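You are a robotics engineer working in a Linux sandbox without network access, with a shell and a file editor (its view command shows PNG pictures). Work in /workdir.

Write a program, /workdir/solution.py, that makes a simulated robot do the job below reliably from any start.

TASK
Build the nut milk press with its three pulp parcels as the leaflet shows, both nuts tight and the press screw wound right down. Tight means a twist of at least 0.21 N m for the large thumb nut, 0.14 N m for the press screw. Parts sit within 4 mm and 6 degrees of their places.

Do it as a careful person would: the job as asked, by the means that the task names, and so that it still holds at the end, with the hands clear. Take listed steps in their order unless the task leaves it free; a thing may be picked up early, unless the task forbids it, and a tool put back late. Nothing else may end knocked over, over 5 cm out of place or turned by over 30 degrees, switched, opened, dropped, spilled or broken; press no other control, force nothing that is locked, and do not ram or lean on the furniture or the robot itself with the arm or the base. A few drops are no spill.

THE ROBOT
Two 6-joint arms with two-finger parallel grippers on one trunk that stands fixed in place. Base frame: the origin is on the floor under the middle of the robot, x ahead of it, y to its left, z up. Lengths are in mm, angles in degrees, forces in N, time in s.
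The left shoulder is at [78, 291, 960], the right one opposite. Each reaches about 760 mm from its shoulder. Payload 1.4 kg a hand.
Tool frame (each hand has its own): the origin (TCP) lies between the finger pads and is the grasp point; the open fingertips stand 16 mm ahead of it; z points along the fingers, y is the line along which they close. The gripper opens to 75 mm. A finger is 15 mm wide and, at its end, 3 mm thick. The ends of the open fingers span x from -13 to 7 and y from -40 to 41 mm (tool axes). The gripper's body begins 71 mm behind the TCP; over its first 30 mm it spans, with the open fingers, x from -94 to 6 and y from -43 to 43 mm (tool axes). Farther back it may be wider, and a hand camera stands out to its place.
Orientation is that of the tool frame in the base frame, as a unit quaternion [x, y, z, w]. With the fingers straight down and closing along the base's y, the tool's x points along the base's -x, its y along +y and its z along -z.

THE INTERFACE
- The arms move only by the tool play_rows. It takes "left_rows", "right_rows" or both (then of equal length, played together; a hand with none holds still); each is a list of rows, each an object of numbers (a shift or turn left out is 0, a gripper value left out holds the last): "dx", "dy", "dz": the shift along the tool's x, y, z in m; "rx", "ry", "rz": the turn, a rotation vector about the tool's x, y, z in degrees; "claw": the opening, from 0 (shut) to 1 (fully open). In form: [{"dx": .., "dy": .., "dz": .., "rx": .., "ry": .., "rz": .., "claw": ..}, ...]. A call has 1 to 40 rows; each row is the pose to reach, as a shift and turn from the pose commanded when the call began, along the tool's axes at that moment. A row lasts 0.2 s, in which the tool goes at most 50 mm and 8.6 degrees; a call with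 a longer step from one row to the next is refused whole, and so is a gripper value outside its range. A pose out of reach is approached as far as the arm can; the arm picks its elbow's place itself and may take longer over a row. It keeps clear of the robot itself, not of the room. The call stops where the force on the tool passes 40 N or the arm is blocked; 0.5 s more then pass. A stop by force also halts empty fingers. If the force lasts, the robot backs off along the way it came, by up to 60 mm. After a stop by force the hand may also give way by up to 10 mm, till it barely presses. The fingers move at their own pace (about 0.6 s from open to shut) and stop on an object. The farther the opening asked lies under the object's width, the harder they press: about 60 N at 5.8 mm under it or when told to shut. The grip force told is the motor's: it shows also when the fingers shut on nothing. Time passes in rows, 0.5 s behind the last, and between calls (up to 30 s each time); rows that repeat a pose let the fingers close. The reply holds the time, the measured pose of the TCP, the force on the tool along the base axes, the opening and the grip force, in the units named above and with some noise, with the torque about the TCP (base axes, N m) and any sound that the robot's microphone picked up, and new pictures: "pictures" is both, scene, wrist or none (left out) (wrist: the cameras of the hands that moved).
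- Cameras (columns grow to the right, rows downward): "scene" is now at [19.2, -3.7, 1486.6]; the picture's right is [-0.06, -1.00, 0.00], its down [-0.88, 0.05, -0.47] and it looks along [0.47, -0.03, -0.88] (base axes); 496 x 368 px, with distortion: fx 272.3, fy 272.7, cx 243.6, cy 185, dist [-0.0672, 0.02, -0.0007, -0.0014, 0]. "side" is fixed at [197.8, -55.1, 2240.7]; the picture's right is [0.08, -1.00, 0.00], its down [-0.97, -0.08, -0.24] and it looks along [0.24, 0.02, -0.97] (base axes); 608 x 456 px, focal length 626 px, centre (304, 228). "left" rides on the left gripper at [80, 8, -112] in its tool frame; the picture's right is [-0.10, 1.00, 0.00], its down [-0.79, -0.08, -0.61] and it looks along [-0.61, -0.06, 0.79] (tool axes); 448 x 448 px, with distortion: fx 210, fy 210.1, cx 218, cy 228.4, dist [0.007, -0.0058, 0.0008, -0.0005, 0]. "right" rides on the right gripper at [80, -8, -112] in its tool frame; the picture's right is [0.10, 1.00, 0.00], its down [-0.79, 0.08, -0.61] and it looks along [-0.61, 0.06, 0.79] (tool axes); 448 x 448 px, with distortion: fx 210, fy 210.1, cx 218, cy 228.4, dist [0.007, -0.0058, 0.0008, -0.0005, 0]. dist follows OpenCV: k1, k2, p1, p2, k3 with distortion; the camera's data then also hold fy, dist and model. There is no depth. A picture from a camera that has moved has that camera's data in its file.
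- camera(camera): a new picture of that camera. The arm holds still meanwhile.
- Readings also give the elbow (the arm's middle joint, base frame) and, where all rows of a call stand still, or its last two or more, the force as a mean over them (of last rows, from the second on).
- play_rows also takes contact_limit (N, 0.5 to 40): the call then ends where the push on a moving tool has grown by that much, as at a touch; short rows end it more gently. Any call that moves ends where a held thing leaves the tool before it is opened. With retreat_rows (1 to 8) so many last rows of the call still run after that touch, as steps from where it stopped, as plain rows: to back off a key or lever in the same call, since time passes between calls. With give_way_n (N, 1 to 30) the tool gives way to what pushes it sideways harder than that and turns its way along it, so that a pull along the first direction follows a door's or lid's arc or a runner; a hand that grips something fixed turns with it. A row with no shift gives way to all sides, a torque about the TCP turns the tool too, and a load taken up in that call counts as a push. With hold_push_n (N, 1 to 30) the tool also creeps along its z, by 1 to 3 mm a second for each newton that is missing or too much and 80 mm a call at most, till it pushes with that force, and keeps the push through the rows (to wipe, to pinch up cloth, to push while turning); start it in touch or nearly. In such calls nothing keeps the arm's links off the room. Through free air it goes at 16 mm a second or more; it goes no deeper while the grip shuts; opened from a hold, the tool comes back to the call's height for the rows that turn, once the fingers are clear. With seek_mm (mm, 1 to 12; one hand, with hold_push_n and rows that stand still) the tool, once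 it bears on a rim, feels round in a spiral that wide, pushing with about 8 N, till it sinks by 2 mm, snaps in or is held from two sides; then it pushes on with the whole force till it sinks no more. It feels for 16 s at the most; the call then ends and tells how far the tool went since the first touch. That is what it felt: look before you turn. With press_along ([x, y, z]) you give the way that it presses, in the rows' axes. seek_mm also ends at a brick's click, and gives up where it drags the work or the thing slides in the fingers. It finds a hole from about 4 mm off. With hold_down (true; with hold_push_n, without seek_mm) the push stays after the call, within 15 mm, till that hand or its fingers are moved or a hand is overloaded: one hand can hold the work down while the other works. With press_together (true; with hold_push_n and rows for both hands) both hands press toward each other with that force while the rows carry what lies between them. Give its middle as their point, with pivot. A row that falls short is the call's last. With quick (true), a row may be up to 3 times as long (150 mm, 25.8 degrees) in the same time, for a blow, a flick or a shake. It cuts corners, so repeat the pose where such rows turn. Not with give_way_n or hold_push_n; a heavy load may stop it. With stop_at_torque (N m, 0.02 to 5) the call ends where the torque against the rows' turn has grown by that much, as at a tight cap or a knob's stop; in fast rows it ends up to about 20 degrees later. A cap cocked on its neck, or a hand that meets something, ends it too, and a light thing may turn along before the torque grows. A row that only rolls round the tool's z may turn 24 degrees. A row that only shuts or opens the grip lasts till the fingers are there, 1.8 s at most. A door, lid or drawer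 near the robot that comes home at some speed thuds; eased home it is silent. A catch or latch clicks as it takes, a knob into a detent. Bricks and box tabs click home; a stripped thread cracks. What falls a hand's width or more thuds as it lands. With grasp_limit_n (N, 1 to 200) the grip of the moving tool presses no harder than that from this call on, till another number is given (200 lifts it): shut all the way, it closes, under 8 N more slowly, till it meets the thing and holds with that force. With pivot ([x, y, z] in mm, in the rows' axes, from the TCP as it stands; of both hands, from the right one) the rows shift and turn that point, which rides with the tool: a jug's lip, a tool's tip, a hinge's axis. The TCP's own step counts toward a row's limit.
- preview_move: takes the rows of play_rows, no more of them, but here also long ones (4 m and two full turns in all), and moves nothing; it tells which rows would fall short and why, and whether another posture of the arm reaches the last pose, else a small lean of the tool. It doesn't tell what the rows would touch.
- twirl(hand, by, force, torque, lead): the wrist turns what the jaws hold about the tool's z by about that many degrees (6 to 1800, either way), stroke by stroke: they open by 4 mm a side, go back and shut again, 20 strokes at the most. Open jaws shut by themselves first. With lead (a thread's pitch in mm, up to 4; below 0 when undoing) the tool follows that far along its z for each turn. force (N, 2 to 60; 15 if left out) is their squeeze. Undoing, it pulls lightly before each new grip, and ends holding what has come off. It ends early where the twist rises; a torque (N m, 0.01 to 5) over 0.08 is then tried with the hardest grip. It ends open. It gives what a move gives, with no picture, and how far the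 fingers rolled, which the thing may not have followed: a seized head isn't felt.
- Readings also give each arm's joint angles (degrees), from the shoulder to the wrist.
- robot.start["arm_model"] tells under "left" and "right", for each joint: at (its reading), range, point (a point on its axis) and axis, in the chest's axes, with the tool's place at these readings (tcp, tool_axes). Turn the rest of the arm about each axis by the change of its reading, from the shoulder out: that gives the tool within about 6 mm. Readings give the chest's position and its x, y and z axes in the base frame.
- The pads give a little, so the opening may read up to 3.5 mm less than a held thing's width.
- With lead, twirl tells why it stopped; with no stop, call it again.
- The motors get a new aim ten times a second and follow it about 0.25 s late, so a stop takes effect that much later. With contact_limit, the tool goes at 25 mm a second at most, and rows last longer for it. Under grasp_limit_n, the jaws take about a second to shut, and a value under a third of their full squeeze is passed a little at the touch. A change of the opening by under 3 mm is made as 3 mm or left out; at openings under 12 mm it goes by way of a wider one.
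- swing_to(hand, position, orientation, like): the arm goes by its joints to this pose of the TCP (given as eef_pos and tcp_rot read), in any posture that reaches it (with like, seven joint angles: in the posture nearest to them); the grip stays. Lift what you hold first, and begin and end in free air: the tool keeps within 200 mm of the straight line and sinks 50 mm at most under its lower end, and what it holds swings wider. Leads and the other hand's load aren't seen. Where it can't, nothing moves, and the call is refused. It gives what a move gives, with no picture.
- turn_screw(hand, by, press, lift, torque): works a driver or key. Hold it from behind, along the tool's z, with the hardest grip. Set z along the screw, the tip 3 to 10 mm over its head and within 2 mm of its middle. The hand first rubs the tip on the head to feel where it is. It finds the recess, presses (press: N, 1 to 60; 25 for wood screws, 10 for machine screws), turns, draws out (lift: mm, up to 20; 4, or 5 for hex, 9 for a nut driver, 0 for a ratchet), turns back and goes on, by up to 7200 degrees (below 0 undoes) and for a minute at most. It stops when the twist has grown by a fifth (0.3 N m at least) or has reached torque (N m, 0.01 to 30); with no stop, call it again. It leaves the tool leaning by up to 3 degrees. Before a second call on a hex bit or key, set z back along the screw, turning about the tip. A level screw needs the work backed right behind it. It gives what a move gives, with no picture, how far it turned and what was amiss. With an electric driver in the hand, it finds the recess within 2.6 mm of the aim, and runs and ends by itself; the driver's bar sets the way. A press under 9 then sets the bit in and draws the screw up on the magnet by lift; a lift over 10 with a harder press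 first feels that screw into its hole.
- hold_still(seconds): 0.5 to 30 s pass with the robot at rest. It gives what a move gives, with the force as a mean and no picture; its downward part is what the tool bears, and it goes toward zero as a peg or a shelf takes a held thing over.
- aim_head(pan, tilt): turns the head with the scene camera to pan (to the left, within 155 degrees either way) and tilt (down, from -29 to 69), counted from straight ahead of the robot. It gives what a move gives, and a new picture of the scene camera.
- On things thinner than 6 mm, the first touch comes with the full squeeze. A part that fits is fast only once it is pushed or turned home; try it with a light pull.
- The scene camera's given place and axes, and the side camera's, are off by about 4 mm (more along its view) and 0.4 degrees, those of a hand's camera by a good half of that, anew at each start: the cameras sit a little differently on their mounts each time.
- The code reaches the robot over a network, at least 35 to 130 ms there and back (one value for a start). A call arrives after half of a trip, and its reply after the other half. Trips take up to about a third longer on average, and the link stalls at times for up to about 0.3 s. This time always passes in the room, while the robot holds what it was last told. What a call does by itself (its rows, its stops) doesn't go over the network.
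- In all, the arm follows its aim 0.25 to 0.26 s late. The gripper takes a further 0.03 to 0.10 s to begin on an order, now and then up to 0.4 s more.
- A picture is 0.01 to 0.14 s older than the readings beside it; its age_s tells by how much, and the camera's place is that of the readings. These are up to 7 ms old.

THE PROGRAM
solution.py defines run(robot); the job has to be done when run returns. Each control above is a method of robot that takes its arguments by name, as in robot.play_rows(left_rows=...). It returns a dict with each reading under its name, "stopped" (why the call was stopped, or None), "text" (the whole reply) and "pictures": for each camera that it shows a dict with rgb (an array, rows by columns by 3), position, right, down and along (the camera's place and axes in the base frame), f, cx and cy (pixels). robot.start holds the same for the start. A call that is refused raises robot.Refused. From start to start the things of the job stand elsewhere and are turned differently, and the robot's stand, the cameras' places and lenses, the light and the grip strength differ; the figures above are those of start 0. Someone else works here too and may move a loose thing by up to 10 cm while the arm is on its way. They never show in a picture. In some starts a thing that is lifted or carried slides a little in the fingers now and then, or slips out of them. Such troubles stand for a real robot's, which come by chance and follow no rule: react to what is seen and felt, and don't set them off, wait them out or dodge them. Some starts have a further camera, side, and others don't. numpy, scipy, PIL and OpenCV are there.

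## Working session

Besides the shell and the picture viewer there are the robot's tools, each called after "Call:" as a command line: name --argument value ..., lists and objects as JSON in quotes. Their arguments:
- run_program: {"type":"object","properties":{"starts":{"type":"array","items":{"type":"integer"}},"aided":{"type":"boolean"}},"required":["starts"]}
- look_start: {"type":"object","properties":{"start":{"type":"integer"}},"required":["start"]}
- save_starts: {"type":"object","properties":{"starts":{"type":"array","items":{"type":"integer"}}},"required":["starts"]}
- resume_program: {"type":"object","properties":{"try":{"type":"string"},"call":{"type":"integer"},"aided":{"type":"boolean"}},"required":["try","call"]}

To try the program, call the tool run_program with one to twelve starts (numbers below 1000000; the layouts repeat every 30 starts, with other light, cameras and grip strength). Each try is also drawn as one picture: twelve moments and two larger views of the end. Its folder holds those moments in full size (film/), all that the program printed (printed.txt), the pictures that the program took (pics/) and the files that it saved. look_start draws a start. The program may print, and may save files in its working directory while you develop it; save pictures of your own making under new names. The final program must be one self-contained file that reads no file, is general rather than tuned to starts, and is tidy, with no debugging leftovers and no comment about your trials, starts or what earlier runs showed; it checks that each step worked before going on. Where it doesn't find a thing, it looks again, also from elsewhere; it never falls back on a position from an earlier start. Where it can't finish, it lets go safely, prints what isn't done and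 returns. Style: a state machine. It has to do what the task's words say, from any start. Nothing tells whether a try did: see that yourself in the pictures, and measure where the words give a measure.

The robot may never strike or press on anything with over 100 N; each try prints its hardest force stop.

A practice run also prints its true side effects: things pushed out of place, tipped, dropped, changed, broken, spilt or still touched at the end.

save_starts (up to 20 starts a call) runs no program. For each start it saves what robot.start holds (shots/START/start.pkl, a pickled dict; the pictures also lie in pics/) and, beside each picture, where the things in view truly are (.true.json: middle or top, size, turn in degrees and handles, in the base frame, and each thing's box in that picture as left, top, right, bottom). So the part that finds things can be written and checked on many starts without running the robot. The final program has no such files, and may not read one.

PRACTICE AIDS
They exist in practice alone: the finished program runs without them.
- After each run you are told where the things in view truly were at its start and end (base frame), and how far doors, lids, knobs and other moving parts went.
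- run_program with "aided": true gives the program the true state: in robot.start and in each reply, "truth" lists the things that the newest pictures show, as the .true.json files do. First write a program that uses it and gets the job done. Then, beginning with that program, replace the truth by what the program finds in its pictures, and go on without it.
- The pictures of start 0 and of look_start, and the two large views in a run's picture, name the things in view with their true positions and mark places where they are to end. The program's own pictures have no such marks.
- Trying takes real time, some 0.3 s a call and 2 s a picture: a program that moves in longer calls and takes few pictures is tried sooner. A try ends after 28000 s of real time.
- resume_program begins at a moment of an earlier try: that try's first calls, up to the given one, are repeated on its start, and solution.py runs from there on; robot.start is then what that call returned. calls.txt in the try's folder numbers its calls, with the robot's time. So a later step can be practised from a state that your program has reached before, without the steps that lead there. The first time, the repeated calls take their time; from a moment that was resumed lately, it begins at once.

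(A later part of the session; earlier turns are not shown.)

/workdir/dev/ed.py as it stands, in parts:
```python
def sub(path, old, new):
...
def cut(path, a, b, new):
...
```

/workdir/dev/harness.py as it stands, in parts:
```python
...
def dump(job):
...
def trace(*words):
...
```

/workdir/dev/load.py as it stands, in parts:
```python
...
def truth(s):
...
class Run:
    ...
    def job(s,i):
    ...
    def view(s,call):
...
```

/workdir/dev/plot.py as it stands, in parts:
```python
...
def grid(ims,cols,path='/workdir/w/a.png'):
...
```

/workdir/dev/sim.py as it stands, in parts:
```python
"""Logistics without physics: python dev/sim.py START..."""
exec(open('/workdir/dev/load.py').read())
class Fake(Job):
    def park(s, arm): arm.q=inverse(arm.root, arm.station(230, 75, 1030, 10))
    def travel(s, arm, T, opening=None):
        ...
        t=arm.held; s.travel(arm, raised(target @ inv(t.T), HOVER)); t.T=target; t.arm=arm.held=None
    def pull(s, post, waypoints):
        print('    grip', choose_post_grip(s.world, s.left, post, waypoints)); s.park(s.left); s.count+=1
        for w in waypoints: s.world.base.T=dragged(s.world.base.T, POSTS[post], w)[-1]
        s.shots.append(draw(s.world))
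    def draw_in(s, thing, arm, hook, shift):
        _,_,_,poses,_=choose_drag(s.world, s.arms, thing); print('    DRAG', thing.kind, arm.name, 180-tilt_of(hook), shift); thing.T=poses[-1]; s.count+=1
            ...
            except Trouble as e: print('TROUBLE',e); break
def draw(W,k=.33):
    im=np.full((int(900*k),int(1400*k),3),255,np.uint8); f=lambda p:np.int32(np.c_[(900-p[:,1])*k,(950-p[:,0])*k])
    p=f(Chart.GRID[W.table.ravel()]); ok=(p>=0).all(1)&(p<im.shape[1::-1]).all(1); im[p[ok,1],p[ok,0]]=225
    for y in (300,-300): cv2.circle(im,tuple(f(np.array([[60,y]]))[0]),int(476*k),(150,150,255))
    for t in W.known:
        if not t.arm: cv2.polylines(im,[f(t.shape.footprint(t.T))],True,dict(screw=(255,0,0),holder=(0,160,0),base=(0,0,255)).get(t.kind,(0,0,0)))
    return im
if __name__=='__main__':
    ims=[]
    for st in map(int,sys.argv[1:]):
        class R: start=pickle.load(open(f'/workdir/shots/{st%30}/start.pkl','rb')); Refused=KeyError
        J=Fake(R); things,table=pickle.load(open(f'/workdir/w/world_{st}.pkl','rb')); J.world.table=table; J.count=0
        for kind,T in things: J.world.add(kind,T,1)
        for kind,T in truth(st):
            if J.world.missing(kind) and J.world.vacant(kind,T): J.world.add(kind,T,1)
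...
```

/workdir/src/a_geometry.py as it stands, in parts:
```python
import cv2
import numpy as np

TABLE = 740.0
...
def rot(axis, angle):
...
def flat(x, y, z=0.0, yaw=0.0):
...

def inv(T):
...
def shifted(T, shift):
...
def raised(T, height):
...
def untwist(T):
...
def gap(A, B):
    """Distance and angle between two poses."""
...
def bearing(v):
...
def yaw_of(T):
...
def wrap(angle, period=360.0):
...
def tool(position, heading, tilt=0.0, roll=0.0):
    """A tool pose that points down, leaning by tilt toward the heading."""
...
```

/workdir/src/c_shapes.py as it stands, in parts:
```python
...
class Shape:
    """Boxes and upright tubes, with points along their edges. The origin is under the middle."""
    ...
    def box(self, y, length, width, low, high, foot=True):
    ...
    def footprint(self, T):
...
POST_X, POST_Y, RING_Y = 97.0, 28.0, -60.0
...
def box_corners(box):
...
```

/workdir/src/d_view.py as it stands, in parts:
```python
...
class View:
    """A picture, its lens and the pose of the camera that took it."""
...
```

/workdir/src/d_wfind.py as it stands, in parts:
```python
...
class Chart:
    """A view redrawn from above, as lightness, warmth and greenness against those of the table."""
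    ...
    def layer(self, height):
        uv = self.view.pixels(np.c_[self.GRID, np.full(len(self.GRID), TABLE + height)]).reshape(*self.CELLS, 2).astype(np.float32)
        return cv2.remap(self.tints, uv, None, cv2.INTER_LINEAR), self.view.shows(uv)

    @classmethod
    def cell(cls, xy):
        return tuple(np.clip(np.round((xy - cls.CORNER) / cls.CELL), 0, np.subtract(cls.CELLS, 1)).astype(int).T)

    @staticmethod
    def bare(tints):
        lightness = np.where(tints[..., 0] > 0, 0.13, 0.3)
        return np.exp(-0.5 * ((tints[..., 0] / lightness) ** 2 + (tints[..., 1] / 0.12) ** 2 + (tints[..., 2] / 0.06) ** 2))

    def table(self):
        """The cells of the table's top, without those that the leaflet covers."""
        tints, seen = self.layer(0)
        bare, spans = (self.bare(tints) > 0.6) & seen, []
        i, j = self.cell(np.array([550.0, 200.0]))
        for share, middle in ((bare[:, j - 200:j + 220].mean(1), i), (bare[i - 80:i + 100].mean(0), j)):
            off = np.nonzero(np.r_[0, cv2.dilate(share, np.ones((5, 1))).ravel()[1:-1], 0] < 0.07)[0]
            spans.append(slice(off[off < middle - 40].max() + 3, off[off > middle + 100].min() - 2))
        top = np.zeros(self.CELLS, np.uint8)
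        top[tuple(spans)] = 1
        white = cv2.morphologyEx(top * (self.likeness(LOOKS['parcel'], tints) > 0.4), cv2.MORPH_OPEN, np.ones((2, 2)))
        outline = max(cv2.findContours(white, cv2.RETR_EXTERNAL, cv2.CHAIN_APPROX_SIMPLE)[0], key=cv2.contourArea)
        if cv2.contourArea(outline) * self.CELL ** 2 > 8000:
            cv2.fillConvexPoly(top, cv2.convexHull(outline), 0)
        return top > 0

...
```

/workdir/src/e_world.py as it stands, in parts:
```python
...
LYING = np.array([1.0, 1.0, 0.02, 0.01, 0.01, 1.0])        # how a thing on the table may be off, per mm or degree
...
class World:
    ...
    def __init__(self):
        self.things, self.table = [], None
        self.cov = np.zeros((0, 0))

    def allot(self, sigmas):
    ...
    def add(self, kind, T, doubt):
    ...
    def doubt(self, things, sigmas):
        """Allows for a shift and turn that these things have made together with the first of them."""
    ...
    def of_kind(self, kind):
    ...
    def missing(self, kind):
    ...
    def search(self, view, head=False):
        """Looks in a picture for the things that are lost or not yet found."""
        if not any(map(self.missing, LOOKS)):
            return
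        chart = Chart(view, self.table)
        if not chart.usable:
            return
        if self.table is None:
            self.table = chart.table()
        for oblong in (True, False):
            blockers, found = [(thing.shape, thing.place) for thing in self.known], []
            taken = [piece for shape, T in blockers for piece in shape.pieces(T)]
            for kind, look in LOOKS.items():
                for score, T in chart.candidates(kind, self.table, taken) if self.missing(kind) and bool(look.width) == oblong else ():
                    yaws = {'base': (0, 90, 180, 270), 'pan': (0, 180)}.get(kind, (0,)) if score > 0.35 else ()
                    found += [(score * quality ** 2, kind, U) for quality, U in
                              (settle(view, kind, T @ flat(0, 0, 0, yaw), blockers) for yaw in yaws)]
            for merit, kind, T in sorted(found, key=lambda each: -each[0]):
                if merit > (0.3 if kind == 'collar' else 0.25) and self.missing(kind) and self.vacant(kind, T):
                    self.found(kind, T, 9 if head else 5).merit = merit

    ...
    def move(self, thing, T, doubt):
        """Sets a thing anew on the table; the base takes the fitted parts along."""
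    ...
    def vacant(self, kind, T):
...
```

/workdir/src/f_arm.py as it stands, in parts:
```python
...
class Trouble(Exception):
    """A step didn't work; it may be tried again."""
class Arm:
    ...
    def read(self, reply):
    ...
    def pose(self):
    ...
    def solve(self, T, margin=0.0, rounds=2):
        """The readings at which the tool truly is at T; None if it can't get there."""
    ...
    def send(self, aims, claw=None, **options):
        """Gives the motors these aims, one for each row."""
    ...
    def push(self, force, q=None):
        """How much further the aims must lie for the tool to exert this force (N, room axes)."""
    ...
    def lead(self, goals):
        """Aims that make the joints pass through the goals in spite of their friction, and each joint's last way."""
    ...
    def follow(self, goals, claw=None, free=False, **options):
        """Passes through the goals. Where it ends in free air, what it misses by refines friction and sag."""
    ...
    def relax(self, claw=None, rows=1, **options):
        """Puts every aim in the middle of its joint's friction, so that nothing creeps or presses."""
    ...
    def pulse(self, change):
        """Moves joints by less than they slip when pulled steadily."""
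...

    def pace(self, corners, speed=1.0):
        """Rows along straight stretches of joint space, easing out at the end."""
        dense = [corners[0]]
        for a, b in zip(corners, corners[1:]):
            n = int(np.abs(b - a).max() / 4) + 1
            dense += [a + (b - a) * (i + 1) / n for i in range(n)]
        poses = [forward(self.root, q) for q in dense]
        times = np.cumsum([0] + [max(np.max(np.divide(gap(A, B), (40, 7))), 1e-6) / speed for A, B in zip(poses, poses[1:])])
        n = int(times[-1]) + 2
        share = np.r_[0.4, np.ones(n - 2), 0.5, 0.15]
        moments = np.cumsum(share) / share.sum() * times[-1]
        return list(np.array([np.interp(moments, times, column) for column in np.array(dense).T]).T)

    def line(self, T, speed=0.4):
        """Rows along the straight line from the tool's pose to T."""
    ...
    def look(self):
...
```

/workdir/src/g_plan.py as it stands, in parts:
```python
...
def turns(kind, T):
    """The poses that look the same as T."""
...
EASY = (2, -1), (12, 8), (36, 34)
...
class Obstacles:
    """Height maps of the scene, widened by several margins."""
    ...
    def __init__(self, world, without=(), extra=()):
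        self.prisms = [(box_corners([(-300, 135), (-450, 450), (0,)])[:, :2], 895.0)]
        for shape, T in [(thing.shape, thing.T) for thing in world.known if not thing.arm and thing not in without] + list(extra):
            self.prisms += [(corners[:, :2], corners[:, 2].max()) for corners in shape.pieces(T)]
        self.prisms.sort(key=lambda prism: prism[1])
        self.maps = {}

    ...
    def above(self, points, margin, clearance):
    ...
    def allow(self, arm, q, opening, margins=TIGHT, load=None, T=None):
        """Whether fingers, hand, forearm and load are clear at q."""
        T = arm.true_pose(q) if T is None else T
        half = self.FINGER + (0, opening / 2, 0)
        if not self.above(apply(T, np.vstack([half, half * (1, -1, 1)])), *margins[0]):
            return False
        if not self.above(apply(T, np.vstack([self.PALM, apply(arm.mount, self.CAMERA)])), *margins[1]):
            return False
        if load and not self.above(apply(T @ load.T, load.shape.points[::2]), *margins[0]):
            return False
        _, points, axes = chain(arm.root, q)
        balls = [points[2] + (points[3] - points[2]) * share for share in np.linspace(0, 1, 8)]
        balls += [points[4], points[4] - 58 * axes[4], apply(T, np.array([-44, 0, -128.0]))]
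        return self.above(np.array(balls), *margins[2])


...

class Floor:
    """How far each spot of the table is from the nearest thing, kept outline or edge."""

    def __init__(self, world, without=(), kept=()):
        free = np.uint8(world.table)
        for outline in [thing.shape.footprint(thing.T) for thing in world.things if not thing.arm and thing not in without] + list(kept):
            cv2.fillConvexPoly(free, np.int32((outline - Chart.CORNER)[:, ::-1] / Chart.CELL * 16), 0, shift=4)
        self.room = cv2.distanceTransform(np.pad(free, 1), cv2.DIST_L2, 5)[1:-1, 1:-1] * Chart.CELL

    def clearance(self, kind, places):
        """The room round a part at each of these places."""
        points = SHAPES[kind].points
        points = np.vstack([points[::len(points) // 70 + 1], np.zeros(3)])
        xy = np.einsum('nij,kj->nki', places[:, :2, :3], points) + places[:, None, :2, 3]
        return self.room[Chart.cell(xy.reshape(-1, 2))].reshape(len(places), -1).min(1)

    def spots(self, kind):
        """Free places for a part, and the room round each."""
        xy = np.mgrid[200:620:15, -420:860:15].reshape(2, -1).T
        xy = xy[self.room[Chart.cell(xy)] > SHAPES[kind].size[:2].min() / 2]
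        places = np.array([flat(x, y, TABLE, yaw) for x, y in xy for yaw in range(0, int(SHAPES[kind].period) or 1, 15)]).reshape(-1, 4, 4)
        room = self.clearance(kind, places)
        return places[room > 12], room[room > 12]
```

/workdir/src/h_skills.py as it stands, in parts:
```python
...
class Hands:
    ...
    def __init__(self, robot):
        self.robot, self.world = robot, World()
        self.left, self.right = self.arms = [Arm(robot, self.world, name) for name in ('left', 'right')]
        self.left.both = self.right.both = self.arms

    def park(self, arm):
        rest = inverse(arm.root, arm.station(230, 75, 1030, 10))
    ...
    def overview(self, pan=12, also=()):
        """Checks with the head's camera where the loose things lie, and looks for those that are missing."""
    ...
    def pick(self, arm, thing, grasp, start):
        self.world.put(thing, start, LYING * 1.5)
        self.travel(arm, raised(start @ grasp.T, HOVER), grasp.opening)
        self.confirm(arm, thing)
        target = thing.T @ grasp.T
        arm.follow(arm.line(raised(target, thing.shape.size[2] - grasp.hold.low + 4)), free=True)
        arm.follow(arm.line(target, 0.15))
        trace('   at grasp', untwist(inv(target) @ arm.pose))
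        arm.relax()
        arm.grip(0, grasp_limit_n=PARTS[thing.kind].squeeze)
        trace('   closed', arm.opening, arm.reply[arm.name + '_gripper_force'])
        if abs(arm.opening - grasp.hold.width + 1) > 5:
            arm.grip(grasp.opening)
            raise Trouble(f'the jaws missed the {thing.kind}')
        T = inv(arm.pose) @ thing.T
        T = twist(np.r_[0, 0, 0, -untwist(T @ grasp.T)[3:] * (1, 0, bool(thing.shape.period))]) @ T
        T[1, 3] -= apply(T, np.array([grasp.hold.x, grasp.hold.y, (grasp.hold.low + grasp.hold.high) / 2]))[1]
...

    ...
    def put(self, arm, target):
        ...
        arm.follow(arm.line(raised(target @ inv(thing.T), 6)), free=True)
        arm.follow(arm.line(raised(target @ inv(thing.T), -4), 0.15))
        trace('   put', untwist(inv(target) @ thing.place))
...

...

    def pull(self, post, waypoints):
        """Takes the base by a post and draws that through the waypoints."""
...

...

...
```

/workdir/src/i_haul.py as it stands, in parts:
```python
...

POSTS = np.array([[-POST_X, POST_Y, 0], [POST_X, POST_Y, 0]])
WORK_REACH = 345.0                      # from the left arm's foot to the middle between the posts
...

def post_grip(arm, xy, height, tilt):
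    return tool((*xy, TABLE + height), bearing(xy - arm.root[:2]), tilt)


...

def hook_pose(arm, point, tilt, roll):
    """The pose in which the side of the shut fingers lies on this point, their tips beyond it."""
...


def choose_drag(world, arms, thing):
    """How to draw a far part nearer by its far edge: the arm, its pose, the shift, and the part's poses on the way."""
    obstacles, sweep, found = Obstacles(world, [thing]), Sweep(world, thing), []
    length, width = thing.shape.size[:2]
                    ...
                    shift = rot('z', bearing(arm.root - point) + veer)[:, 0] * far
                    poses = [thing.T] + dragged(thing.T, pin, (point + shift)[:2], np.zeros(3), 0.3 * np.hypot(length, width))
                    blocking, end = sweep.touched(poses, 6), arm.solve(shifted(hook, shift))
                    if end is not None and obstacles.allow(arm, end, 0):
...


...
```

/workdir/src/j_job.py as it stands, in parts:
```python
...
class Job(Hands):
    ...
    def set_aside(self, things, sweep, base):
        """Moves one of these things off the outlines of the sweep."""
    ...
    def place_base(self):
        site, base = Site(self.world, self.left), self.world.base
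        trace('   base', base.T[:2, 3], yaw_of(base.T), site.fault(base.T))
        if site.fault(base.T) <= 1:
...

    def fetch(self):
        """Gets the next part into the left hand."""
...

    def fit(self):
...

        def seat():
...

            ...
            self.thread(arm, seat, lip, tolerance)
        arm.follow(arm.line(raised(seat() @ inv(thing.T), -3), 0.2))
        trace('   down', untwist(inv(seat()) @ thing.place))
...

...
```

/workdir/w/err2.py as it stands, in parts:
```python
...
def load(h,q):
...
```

View /workdir/w/a.png

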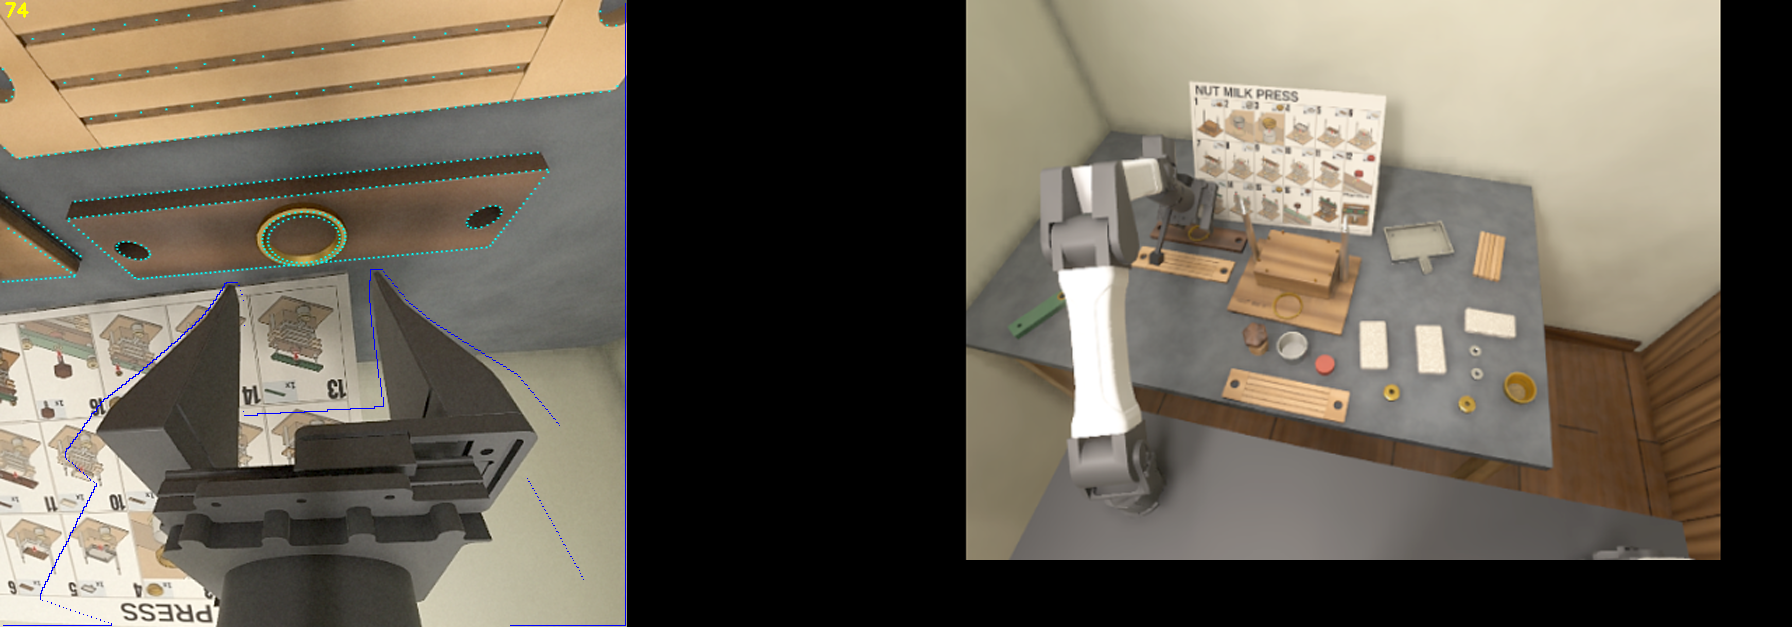

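```bash
cd /workdir && python - <<'EOF'
exec(open('/workdir/dev/ed.py').read())
cut('src/i_haul.py','POSTS = np.array','def post_grip','''# Here complex numbers stand for points on the table and for turns.
POSTS = np.array([-POST_X, POST_X]) + 1j * POST_Y
WORK_REACH = 345.0                      # from the left arm's foot to the middle between the posts
BASE_MIDDLE, BASE_GYRATION = 10j, 130.0


def planar(T):
    return complex(*T[:2, 3]), np.exp(1j * np.radians(yaw_of(T)))


def on_table(place, turn=1):
    return flat(place.real, place.imag, TABLE, np.angle(turn, deg=True))


def post_at(T, post):
    place, turn = planar(T)
    return place + turn * POSTS[post]


def slide(place, turn, pin, step, middle=BASE_MIDDLE, gyration=BASE_GYRATION):
    """Where a thing gets to when its point pin is drawn by a short step."""
    lever = turn * (pin - middle)
    turned = turn * np.exp(1j * (np.conj(lever) * step).imag / (gyration ** 2 + np.abs(lever) ** 2))
    return place + step + (turn - turned) * pin, turned


def dragged(T, pin, shift, *drag):
    """The poses that a thing goes through while its point pin is drawn straight by shift."""
    n, state, poses = int(abs(shift) / 15) + 1, planar(T), []
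    for _ in range(n):
        state = slide(*state, pin, shift / n, *drag)
        poses.append(on_table(*state))
    return poses


def cells(points):
    return tuple(index.T for index in Chart.cell(np.stack([points.real, points.imag], -1)))


class Sweep:
    """Tells, by one bit for each, which other things a sliding thing comes within a margin of."""

    def __init__(self, world, thing, margin):
        corners = thing.shape.footprint(np.eye(4)) @ (1, 1j)
        self.outline = np.concatenate([np.linspace(a, b, int(abs(b - a) / 16) + 1, endpoint=False)
                                       for a, b in zip(corners, np.roll(corners, 1))])
        self.things = [other for other in world.known if other is not thing and other not in world.press]
        self.bits = np.zeros(Chart.CELLS, np.int32)
        place, turn = planar(thing.T)
        for i, other in enumerate(self.things):
            room = distances(~covered([other.shape.footprint(other.T)]))
            self.bits |= (room < np.clip(room[cells(place + turn * self.outline)].min() - 4, -1, margin)) << i

    def hits(self, places, turns):
        return np.bitwise_or.reduce(self.bits[cells(places[:, None] + turns[:, None] * self.outline)], axis=1)

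    def each(self, hits):
        return (hits[:, None] >> np.arange(len(self.things))) & 1

    def touched(self, poses):
        hits = self.each(self.hits(*np.array([planar(T) for T in poses]).T)).any(0)
        return [thing for thing, hit in zip(self.things, hits) if hit]


class Site:
    """Plans how the left arm draws the base by its posts to where it can work on it."""
    POST, STEP = (a.ravel() for a in np.meshgrid([0, 1], np.outer([15, 35], np.exp(2j * np.pi * np.arange(12) / 12))))

    def __init__(self, world, arm):
        self.world, self.root = world, complex(*arm.root[:2])
        self.sweep, self.wide = Sweep(world, world.base, 14), Sweep(world, world.base, 30)
        self.edge, self.wall = world.near_edge, world.wall
        kinds = np.array([thing.kind for thing in self.sweep.things])
        self.holder, self.delicate = kinds == 'holder', (kinds == 'holder') | (kinds == 'screw')
        self.prices = np.where(kinds == 'screw', 4, 0.7)

    def fault(self, place, turn):
        """How far from ideal the base stands; up to 1 will do."""
        posts = np.array([place + turn * post - self.root for post in POSTS])
        skew = wrap(np.angle(turn / posts.mean(0), deg=True) - 90, 180)
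        return np.max([(np.abs(posts).max(0) - WORK_REACH - 14) / 20, (WORK_REACH - np.abs(posts.mean(0))) / 35, np.abs(skew) / 18], axis=0)

    def last_cost(self, place, turn):
        heading = np.angle(place - self.root, deg=True)
        overhang = self.edge - (place[:, None] + turn[:, None] * self.sweep.outline).real.min(1)
        return 2 * self.fault(place, turn) + 2 * (turn.imag > 0) + ((heading - 8) / 30) ** 2 + np.maximum(overhang - 20, 0) / 40

    def advance(self, nodes):
        """The nodes that follow by one step; each has place, turn, post, things hit, cost and parent."""
        old = np.repeat(nodes, len(self.POST))
        new, step = old.copy(), np.tile(self.STEP, len(nodes))
        new['post'] = np.tile(self.POST, len(nodes))
        new['place'], new['turn'] = place, turn = slide(old['place'], old['turn'], POSTS[new['post']], step)
        post, points = place + turn * POSTS[new['post']], place[:, None] + turn[:, None] * self.sweep.outline
        new['hits'] |= self.sweep.hits(place, turn)
        hit = self.sweep.each(new['hits'] & ~old['hits'])
        new['cost'] += (np.abs(step) / 150 + 0.03 + (new['post'] != old['post']) + hit @ self.prices
                        + 0.5 * self.wide.each(self.wide.hits(place, turn)) @ self.delicate + np.maximum(np.abs(post - self.root) - 620, 0) / 40)
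        return new, ((hit @ self.holder == 0) & (np.abs(post - self.root) > 325) & (post.imag < self.wall - 130)
                     & ((place + turn * BASE_MIDDLE).real > self.edge + 60) & ((points.real < 500) | self.world.table[cells(points)]).all(1))

    def plan(self, post=-1):
        """A* over the base's poses; gives the steps, each as the post drawn and the pose reached."""
        nodes = np.array([(*planar(self.world.base.T), post, 0, 0, -1)],
                         [('place', complex), ('turn', complex), ('post', int), ('hits', int), ('cost', float), ('parent', int)])
        waiting, seen, best, best_cost = np.array([0]), {}, None, 40.0
        while len(waiting):
            bound = nodes['cost'][waiting] + np.maximum(np.abs(nodes['place'][waiting] - self.root) - WORK_REACH, 0) / 110
            if bound.min() > best_cost:
                break
            now, waiting = waiting[bound < bound.min() + 0.25], waiting[bound >= bound.min() + 0.25]
            new, allowed = self.advance(nodes[now])
            new['parent'] = np.repeat(now, len(self.POST))
            new, fresh = np.sort(new[allowed], order='cost'), []
            keys = zip(np.round(new['place'] / 16).tolist(), np.round(np.angle(new['turn']) * 10).tolist(), new['post'].tolist())
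            for i, (key, cost) in enumerate(zip(keys, new['cost'].tolist())):
                if cost < seen.get(key, np.inf) - 0.2:
                    seen[key] = cost
                    fresh.append(i)
            new, first = new[fresh], len(nodes)
            nodes, waiting = np.concatenate([nodes, new]), np.r_[waiting, first + np.arange(len(new))]
            total = new['cost'] + self.last_cost(new['place'], new['turn']) + 99 * (self.fault(new['place'], new['turn']) > 0.6)
            if len(new) and total.min() < best_cost:
                best, best_cost = first + total.argmin(), total.min()
        if best is None:
            raise Trouble('no way to bring the base within reach')
        steps = []
        while best:
            steps.insert(0, (nodes['post'][best], on_table(nodes['place'][best], nodes['turn'][best])))
            best = nodes['parent'][best]
        return steps

    def in_the_way(self, steps):
        return self.sweep.touched([T for _, T in steps])


def first_leg(steps):
    """The poses up to the first change of post."""
    return [T for _, T in takewhile(lambda step: step[0] == steps[0][0], steps)]


''')
cut('src/i_haul.py','def post_grip','def hook_pose','''def post_grip(arm, point, height, tilt):
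    return tool((point.real, point.imag, TABLE + height), bearing((point.real, point.imag) - arm.root[:2]), tilt)


def choose_post_grip(world, arm, post, poses):
    """The height and tilt at which the arm can hold the post through the most of these poses of the base."""
    scenes = [(post_at(T, post), Obstacles(world, world.press, [(world.base.shape, T)])) for T in [world.base.T] + poses]
    found = []
    for height in (85, 95, 110, 125):
        for tilt in range(45, 75, 5):
            postures = []
            for point, obstacles in scenes:
                q = arm.solve(post_grip(arm, point, height, tilt), 3)
                if q is None or not obstacles.allow(arm, q, 44, EASY):
                    break
                postures.append(q)
            if len(postures) > 1:
                found.append((max(map(strain, postures)) + height / 4 + abs(tilt - 58) / 5 - 20 * len(postures), height, tilt))
    if not found:
        raise Trouble('no grip on the post')
    return min(found)[1:]


''')
sub('src/i_haul.py','Sweep(world, thing), []','Sweep(world, thing, 6), []')
sub('src/i_haul.py','dragged(thing.T, pin, (point + shift)[:2], np.zeros(3), 0.3','dragged(thing.T, complex(*pin[:2]), complex(*shift[:2]), 0, 0.3')
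sub('src/i_haul.py','sweep.touched(poses, 6), arm','sweep.touched(poses), arm')
sub('src/a_geometry.py','import cv2\n','from itertools import takewhile\n\nimport cv2\n')
cut('src/g_plan.py','class Floor:','    def clearance','''def covered(outlines):
    """The cells of the chart that lie within these convex outlines."""
    mask = np.zeros(Chart.CELLS, np.uint8)
    for outline in outlines:
        cv2.fillConvexPoly(mask, np.int32((outline - Chart.CORNER)[:, ::-1] / Chart.CELL * 16), 1, shift=4)
    return mask > 0


def distances(free):
    return cv2.distanceTransform(np.uint8(free), cv2.DIST_L2, 5) * Chart.CELL


class Floor:
    """How far each spot of the table is from the nearest thing, kept outline or edge."""

    def __init__(self, world, without=(), kept=()):
        outlines = [thing.shape.footprint(thing.T) for thing in world.things if not thing.arm and thing not in without]
        self.room = distances(np.pad(world.table & ~covered(outlines + list(kept)), 1))[1:-1, 1:-1]

''')
cut('src/g_plan.py','        self.prisms = [(box_corners','        for shape, T in','''        self.wall = world.wall
        self.prisms = [(box_corners([(-300, 135), (-450, 450), (0,)])[:, :2], 895.0),
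                       (box_corners([(-300, 1100), (self.wall, 1100), (0,)])[:, :2], 2000.0)]
        self.prisms += [(outline, TABLE + 330) for outline in world.leaflet]
''')
sub('src/g_plan.py',"        return self.above(np.array(balls), *margins[2])","        return points[3:, 1].max() < self.wall - 95 and self.above(np.array(balls), *margins[2])")
sub('src/e_world.py',"        self.things, self.table = [], None\n","        self.things, self.table = [], None\n        self.near_edge, self.wall, self.leaflet = None, 720.0, []\n")
sub('src/e_world.py',"            self.table = chart.table()\n","""            self.table, self.leaflet = chart.table()
            top = Chart.GRID[self.table.ravel()]
            self.near_edge, self.wall = top[:, 0].min(), top[:, 1].max() + 4
""")
cut('src/d_wfind.py',"        if cv2.contourArea(outline) * self.CELL","    @staticmethod\n    def likeness","""        leaflet = [cv2.convexHull(outline)] if cv2.contourArea(outline) * self.CELL ** 2 > 8000 else []
        cv2.fillPoly(top, leaflet, 0)
        return top > 0, [self.CORNER + self.CELL * hull[:, 0, ::-1] for hull in leaflet]

""")
sub('src/d_wfind.py','''"""The cells of the table's top, without those that the leaflet covers."""''','''"""The free cells of the table's top, and the outline of those that the leaflet covers."""''')
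cut('src/h_skills.py','    def pull(self','    def draw_in','''    def pull(self, steps, tolerated):
        """Takes the base by a post and draws it on, planning anew as it goes, for as long as that post serves."""
        arm, base, post = self.left, self.world.base, steps[0][0]
        height, tilt = choose_post_grip(self.world, arm, post, first_leg(steps))

        def grip():
            return post_grip(arm, post_at(base.T, post), height, tilt)

        def standoff(T):
            back = -rot('z', bearing(T[:3, 3] - arm.root))[:, 0]
            poses = [shifted(T, back * far + (0, 0, up)) for far, up in ((50, 10), (25, 60), (0, 115))]
            return next((U for U in poses if arm.solve(U, 1) is not None), poses[-1])

        self.travel(arm, standoff(grip()), 56)
        self.world.doubt(self.world.press, LYING * [2, 2, 1, 1, 1, 1])
        arm.look()
        if (base.quality or 0) < 0.4:
            raise Trouble('the base is not where it was')
        arm.follow(arm.line(shifted(grip(), grip()[:3, 2] * (4, 4, 0)), 0.3), free=True)
        arm.relax()
        arm.grip(0, grasp_limit_n=45)
        trace('   post', post, height, tilt, base.quality, arm.opening)
        for _ in range(20 * (8 < arm.opening < 18)):
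            shifts = [post_at(T, post) - post_at(base.T, post) for T in first_leg(steps)]
            if not self.tug(post, [shift for shift in shifts if abs(shift) < 56][-1:] or shifts[:1], height, tilt):
                break
            site = Site(self.world, arm)
            if site.fault(*planar(base.T)) < 0.7:
                break
            steps = site.plan(post)
            if steps[0][0] != post or not set(site.in_the_way(steps)) <= set(tolerated):
                break
        arm.grip(56)
        arm.follow(arm.line(standoff(arm.pose)))
        self.overview(also=[base] * ((base.quality or 0) < 0.5))

    def tug(self, post, shifts, height, tilt):
        """Draws the held post a short way, leaning into the base's friction; tells whether the grip is still good."""
        arm, base, shift = self.left, self.world.base, shifts[0]
        start, way = planar(arm.pose)[0], shift / abs(shift)
        goals = [arm.solve(post_grip(arm, start + shift * share, height, tilt)) for share in (0, 0.1, 0.3, 0.5, 0.7, 0.9, 1, 1)]
        if any(q is None for q in goals) or not Obstacles(self.world, self.world.press).allow(arm, goals[-1], 14):
            return False
        force = np.array([way.real, way.imag, 0]) * self.drag
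        arm.send([aim + arm.push(force, q) for aim, q in zip(arm.lead(goals)[0], goals)])
        tipped = arm.pose[2, 3] - TABLE - height
        arm.relax(rows=2)
        arm.relax()
        before = post_at(base.T, post)
        guess = dragged(base.T, POSTS[post], planar(arm.pose)[0] - start)[-1]
        self.world.move(base, guess, 5)
        arm.look()
        moved, slip = (post_at(base.T, post) - before) / way, post_at(base.T, post) - planar(arm.pose)[0]
        trace('     tug', self.drag, np.round(shift), np.round(moved), 'up', tipped, 'slip', np.round(slip), base.quality, untwist(inv(guess) @ base.T)[[0, 1, 5]], base.T[:2, 3], yaw_of(base.T))
        self.drag = np.clip(self.drag + np.clip(0.12 * (abs(shift) - moved.real), -3, 3), 2, 16)
        return tipped < 12 and abs(slip) < 9 and (base.quality or 0) > 0.4

''')
sub('src/h_skills.py',"        self.left.both = self.right.both = self.arms\n","        self.left.both = self.right.both = self.arms\n        self.drag = 6.0                # the force that it takes to slide the base\n")
cut('src/j_job.py',"        trace('   base', base.T","    def fetch","""        trace('   base', base.T[:2, 3], yaw_of(base.T), site.fault(*planar(base.T)))
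        if site.fault(*planar(base.T)) <= 1:
            return self.fetch
        steps = site.plan()
        things = site.in_the_way(steps)
        trace('   plan', ''.join(str(post) for post, _ in steps), steps[-1][1][:2, 3], yaw_of(steps[-1][1]), [thing.kind for thing in things])
        margin = Shape().box(0, 264, 220, 0, 1)
        if not self.set_aside(things, [margin.footprint(T) for _, T in steps], steps[-1][1]):
            self.pull(steps, things)
        return self.place_base

""")
sub('src/f_arm.py',"    def pace(self","""    def trim(self, T, tolerance):
        \"\"\"Works the tool into the pose T by pulses.\"\"\"
        goal, misses = self.solve(T), []
        for _ in range(4):
            misses.append(gap(self.pose, T)[0])
            if goal is None or gap(self.pose, T)[0] < tolerance:
                break
            self.pulse(goal - self.q)
        trace('     trim', np.array(misses), gap(self.pose, T)[0])

    def pace(self""")
sub('src/h_skills.py',"        arm.follow(arm.line(target, 0.15))\n","        arm.follow(arm.line(target, 0.15))\n        arm.trim(target, 1.5)\n")
sub('src/h_skills.py',"raised(target @ inv(thing.T), -4), 0.15))","raised(target @ inv(thing.T), -7), 0.15))")
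sub('src/j_job.py',"raised(seat() @ inv(thing.T), -3), 0.2))","raised(seat() @ inv(thing.T), -6), 0.2))")
cut('dev/sim.py',"    def pull(s","    def draw_in","""    def pull(s, steps, tolerated):
        print('    grip', choose_post_grip(s.world, s.left, steps[0][0], first_leg(steps))); s.park(s.left); s.count+=1
        if len(s.shots)==1:
            for _,T in steps: s.shots[0]=draw(s.world,T,s.shots[0])
        s.world.base.T=first_leg(steps)[-1]; s.shots.append(draw(s.world))
""")
sub('dev/sim.py',"def draw(W,k=.33):\n    im=np.full((int(900*k),int(1400*k),3),255,np.uint8); f=lambda p:np.int32(np.c_[(900-p[:,1])*k,(950-p[:,0])*k])\n","def draw(W,T=None,old=None,k=.28):\n    im=np.full((int(800*k),int(1400*k),3),255,np.uint8); f=lambda p:np.int32(np.c_[(900-p[:,1])*k,(950-p[:,0])*k])\n    if T is not None: return cv2.polylines(old,[f(W.base.shape.footprint(T))],True,(0,200,255))\n")
cut('dev/sim.py',"        class R: start","        for kind,T in truth","""        class R: start=pickle.load(open(f'/workdir/shots/{st%30}/start.pkl','rb')); Refused=KeyError
        J=Fake(R); things,J.world.table,J.world.leaflet,J.world.near_edge,J.world.wall=pickle.load(open(f'/workdir/w/world_{st}.pkl','rb')); J.count=0
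        for kind,T in things: J.world.add(kind,T,1)
""")
EOF
cat > w/cache.py <<'EOF'
exec(open('/workdir/dev/load.py').read())
for d in sorted(glob.glob('runs/012_*')):
    st=int(d.split('start')[1]); L=pickle.load(open(d+'/log.pkl','rb')); v=[View(rep['pictures']['scene']) for n,kw,rep in L if n=='aim_head'][0]
    things=pickle.load(open(f'w/world_{st}.pkl','rb'))[0]; table,leaf=Chart(v).table(); top=Chart.GRID[table.ravel()]
    pickle.dump((things,table,leaf,top[:,0].min(),top[:,1].max()+4),open(f'w/world_{st}.pkl','wb'))
J=Run('013_start2').job(2); table,leaf=Chart(Run('013_start2').view(5)).table(); top=Chart.GRID[table.ravel()]
pickle.dump(([(t.kind,t.T) for t in J.world.known],table,leaf,top[:,0].min(),top[:,1].max()+4),open(f'w/world_2.pkl','wb'))
EOF
python w/cache.py; cat > dev/sims.sh <<'EOF'
cd /workdir; export OMP_NUM_THREADS=1 OPENBLAS_NUM_THREADS=1
(python dev/sim.py $1 > w/sim1.txt 2>&1 & python dev/sim.py $2 > w/sim2.txt 2>&1; wait); grep -h -E "RESULT|TROUBLE|Error" w/sim[12].txt
EOF
timeout 570 sh dev/sims.sh "2 33 35 38 39 40" "45 46 47 48 50 55 57";  grep -h -E "====|   plan" w/sim[12].txt | grep -A1 "====" | grep -v "^--" | paste - -
```

```text
===== 2 []	   plan 1111110 [348.68 159.31] -115.75 ['parcel', 'parcel', 'pan', 'cup']
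===== 33 []	   plan 111111111111100000 [373.54 331.33] -82.75 ['bar', 'rack', 'board', 'rack', 'block']
===== 35 []	   plan 111111111000000 [364.35 377.18] -75.81 ['rack', 'bar', 'rack', 'board']
===== 38 []	   plan 11111111111111 [419.18 412.19] 106.74 ['rack', 'bar', 'board', 'rack']
===== 39 []	   plan 111111111100000 [351.95 434.23] -67.36 ['rack', 'rack', 'board', 'bar']
===== 40 []	   plan 000000000000000000 [368.55 378.34] -75.01 ['rack', 'rack', 'bar', 'board', 'cup']
===== 45 []	   plan 000000000011111111 [387.72 310.18] -89.14 ['rack', 'board', 'rack', 'bar', 'block', 'sieve']
===== 46 []	   plan 111111111111 [367.68 389.99] -74.90 ['rack', 'bar', 'rack', 'cup']
===== 47 []	   plan 000000001111111 [356.49 405.49] -67.43 ['rack', 'rack', 'bar', 'board']
===== 48 []	   plan 000000000000001 [321.38 479.71] -55.44 ['rack', 'bar', 'rack']
===== 50 []	   plan 0000000111 [371.03 345.76] -80.30 ['rack', 'rack', 'bar', 'block']
===== 55 []	   plan 00000000000001111 [359.08 411.21] -75.09 ['bar', 'rack', 'rack', 'board', 'block', 'collar']
```

```bash
cd /workdir && pgrep -fa sim.py; grep -h -E "RESULT|TROUBLE|Error" w/sim[12].txt; sed -n '/===== 45/,$p' w/sim2.txt | head -30 | cut -c1-150
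```

```text
RESULT 2 done 17 actions 26 time 64
RESULT 33 done 17 actions 33 time 43
TROUBLE no way for the left arm
RESULT 35 done 11 actions 20 time 38
TROUBLE no way for the left arm
RESULT 38 done 7 actions 15 time 62
RESULT 39 done 17 actions 28 time 80
RESULT 40 done 17 actions 28 time 66
TROUBLE the rack is beyond reach
RESULT 45 done 5 actions 16 time 251
TROUBLE the rack is beyond reach
RESULT 46 done 7 actions 14 time 34
RESULT 47 done 17 actions 27 time 61
TROUBLE the rack is beyond reach
RESULT 48 done 7 actions 14 time 80
RESULT 50 done 17 actions 31 time 32
===== 45 []
   base [671.84 105.75] -92.89 17.00
   plan 000000000011111111 [387.72 310.18] -89.14 ['rack', 'board', 'rack', 'bar', 'block', 'sieve']
   shift sieve left 9.63 tilt 0 0 0 [363.38 312.5 ] -0.00 [395.  75.] -30.00
   base [671.84 105.75] -92.89 17.00
   plan 111111111111111111111100000000 [428.54 325.18] 96.74 ['rack', 'board', 'rack', 'bar']
   shift board left 302.53 tilt 45 0 0 [706.79 377.33] -96.23 [485. 735.] 0.00
   base [671.84 105.75] -92.89 17.00
   plan 1111111111111111111111000000000 [430.74 358.48] 99.25 ['rack', 'rack', 'bar']
    grip (125, 60)
   base [518.97 504.59] 150.27 9.33
   plan 00000000 [427.53 327.69] 96.61 []
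    grip (85, 65)
   base [427.53 327.69] 96.61 0.14
   fetch cup best 0.06 plan 2.55
   take tilt 0 0 0 [488.72  36.94] -105.00
   fetch sieve best 0.06 plan 0.18
   take tilt 0 0 0 [395.  75.] -30.00
   fetch pan best 0.06 plan None
   shift pan right 72.05 tilt 30 -40 -47 [686.53 -81.81] 0.15 [440.  60.] -30.00
   fetch pan best 0.06 plan 2.56
   take tilt 0 0 -62 [440.  60.] -30.00
   fetch short rack best 13.98 plan None
   shift short rack right 73.12 tilt 45 -50 0 [ 752.92 -262.44] -23.03 [440.  45.] 0.00
   fetch short rack best 13.98 plan 15.07
   take tilt 0 -22 0 [440.  45.] 0.00
   fetch parcel best 11.97 plan 45.52
   shift parcel right 16.43 tilt 0 0 0 [475.72 -55.62] 3.57 [395.  30.] 90.00
   fetch parcel best 11.97 plan 13.59
   take tilt 0 -18 0 [395.  30.] -90.00
```

```bash
cd /workdir && python - <<'EOF'
exec(open('/workdir/dev/load.py').read())
exec(open('/workdir/dev/sim.py').read().split("if __name__")[0].split('\n',2)[2])
ims=[]
for st in (2,33,35,38,39,40,45,46,47,48,50,55):
    class R: start=pickle.load(open(f'/workdir/shots/{st%30}/start.pkl','rb')); Refused=KeyError
    J=Fake(R); things,J.world.table,J.world.leaflet,J.world.near_edge,J.world.wall=pickle.load(open(f'/workdir/w/world_{st}.pkl','rb'))
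    for kind,T in things: J.world.add(kind,T,1)
    for kind,T in truth(st):
        if J.world.missing(kind) and J.world.vacant(kind,T): J.world.add(kind,T,1)
    if J.world.missing('holder'): J.world.add('holder',J.world.of_kind('screw')[0].T,1)
    t0=time.time(); steps=Site(J.world,J.left).plan(); t=time.time()-t0
    im=draw(J.world)
    for _,T in steps[::-3]: draw(J.world,T,im)
    cv2.putText(im,f'{st} {t:.1f}s',(5,20),0,.6,(0,0,0)); ims.append(im)
grid(ims,3)
EOF
```

```text
(no output)
```

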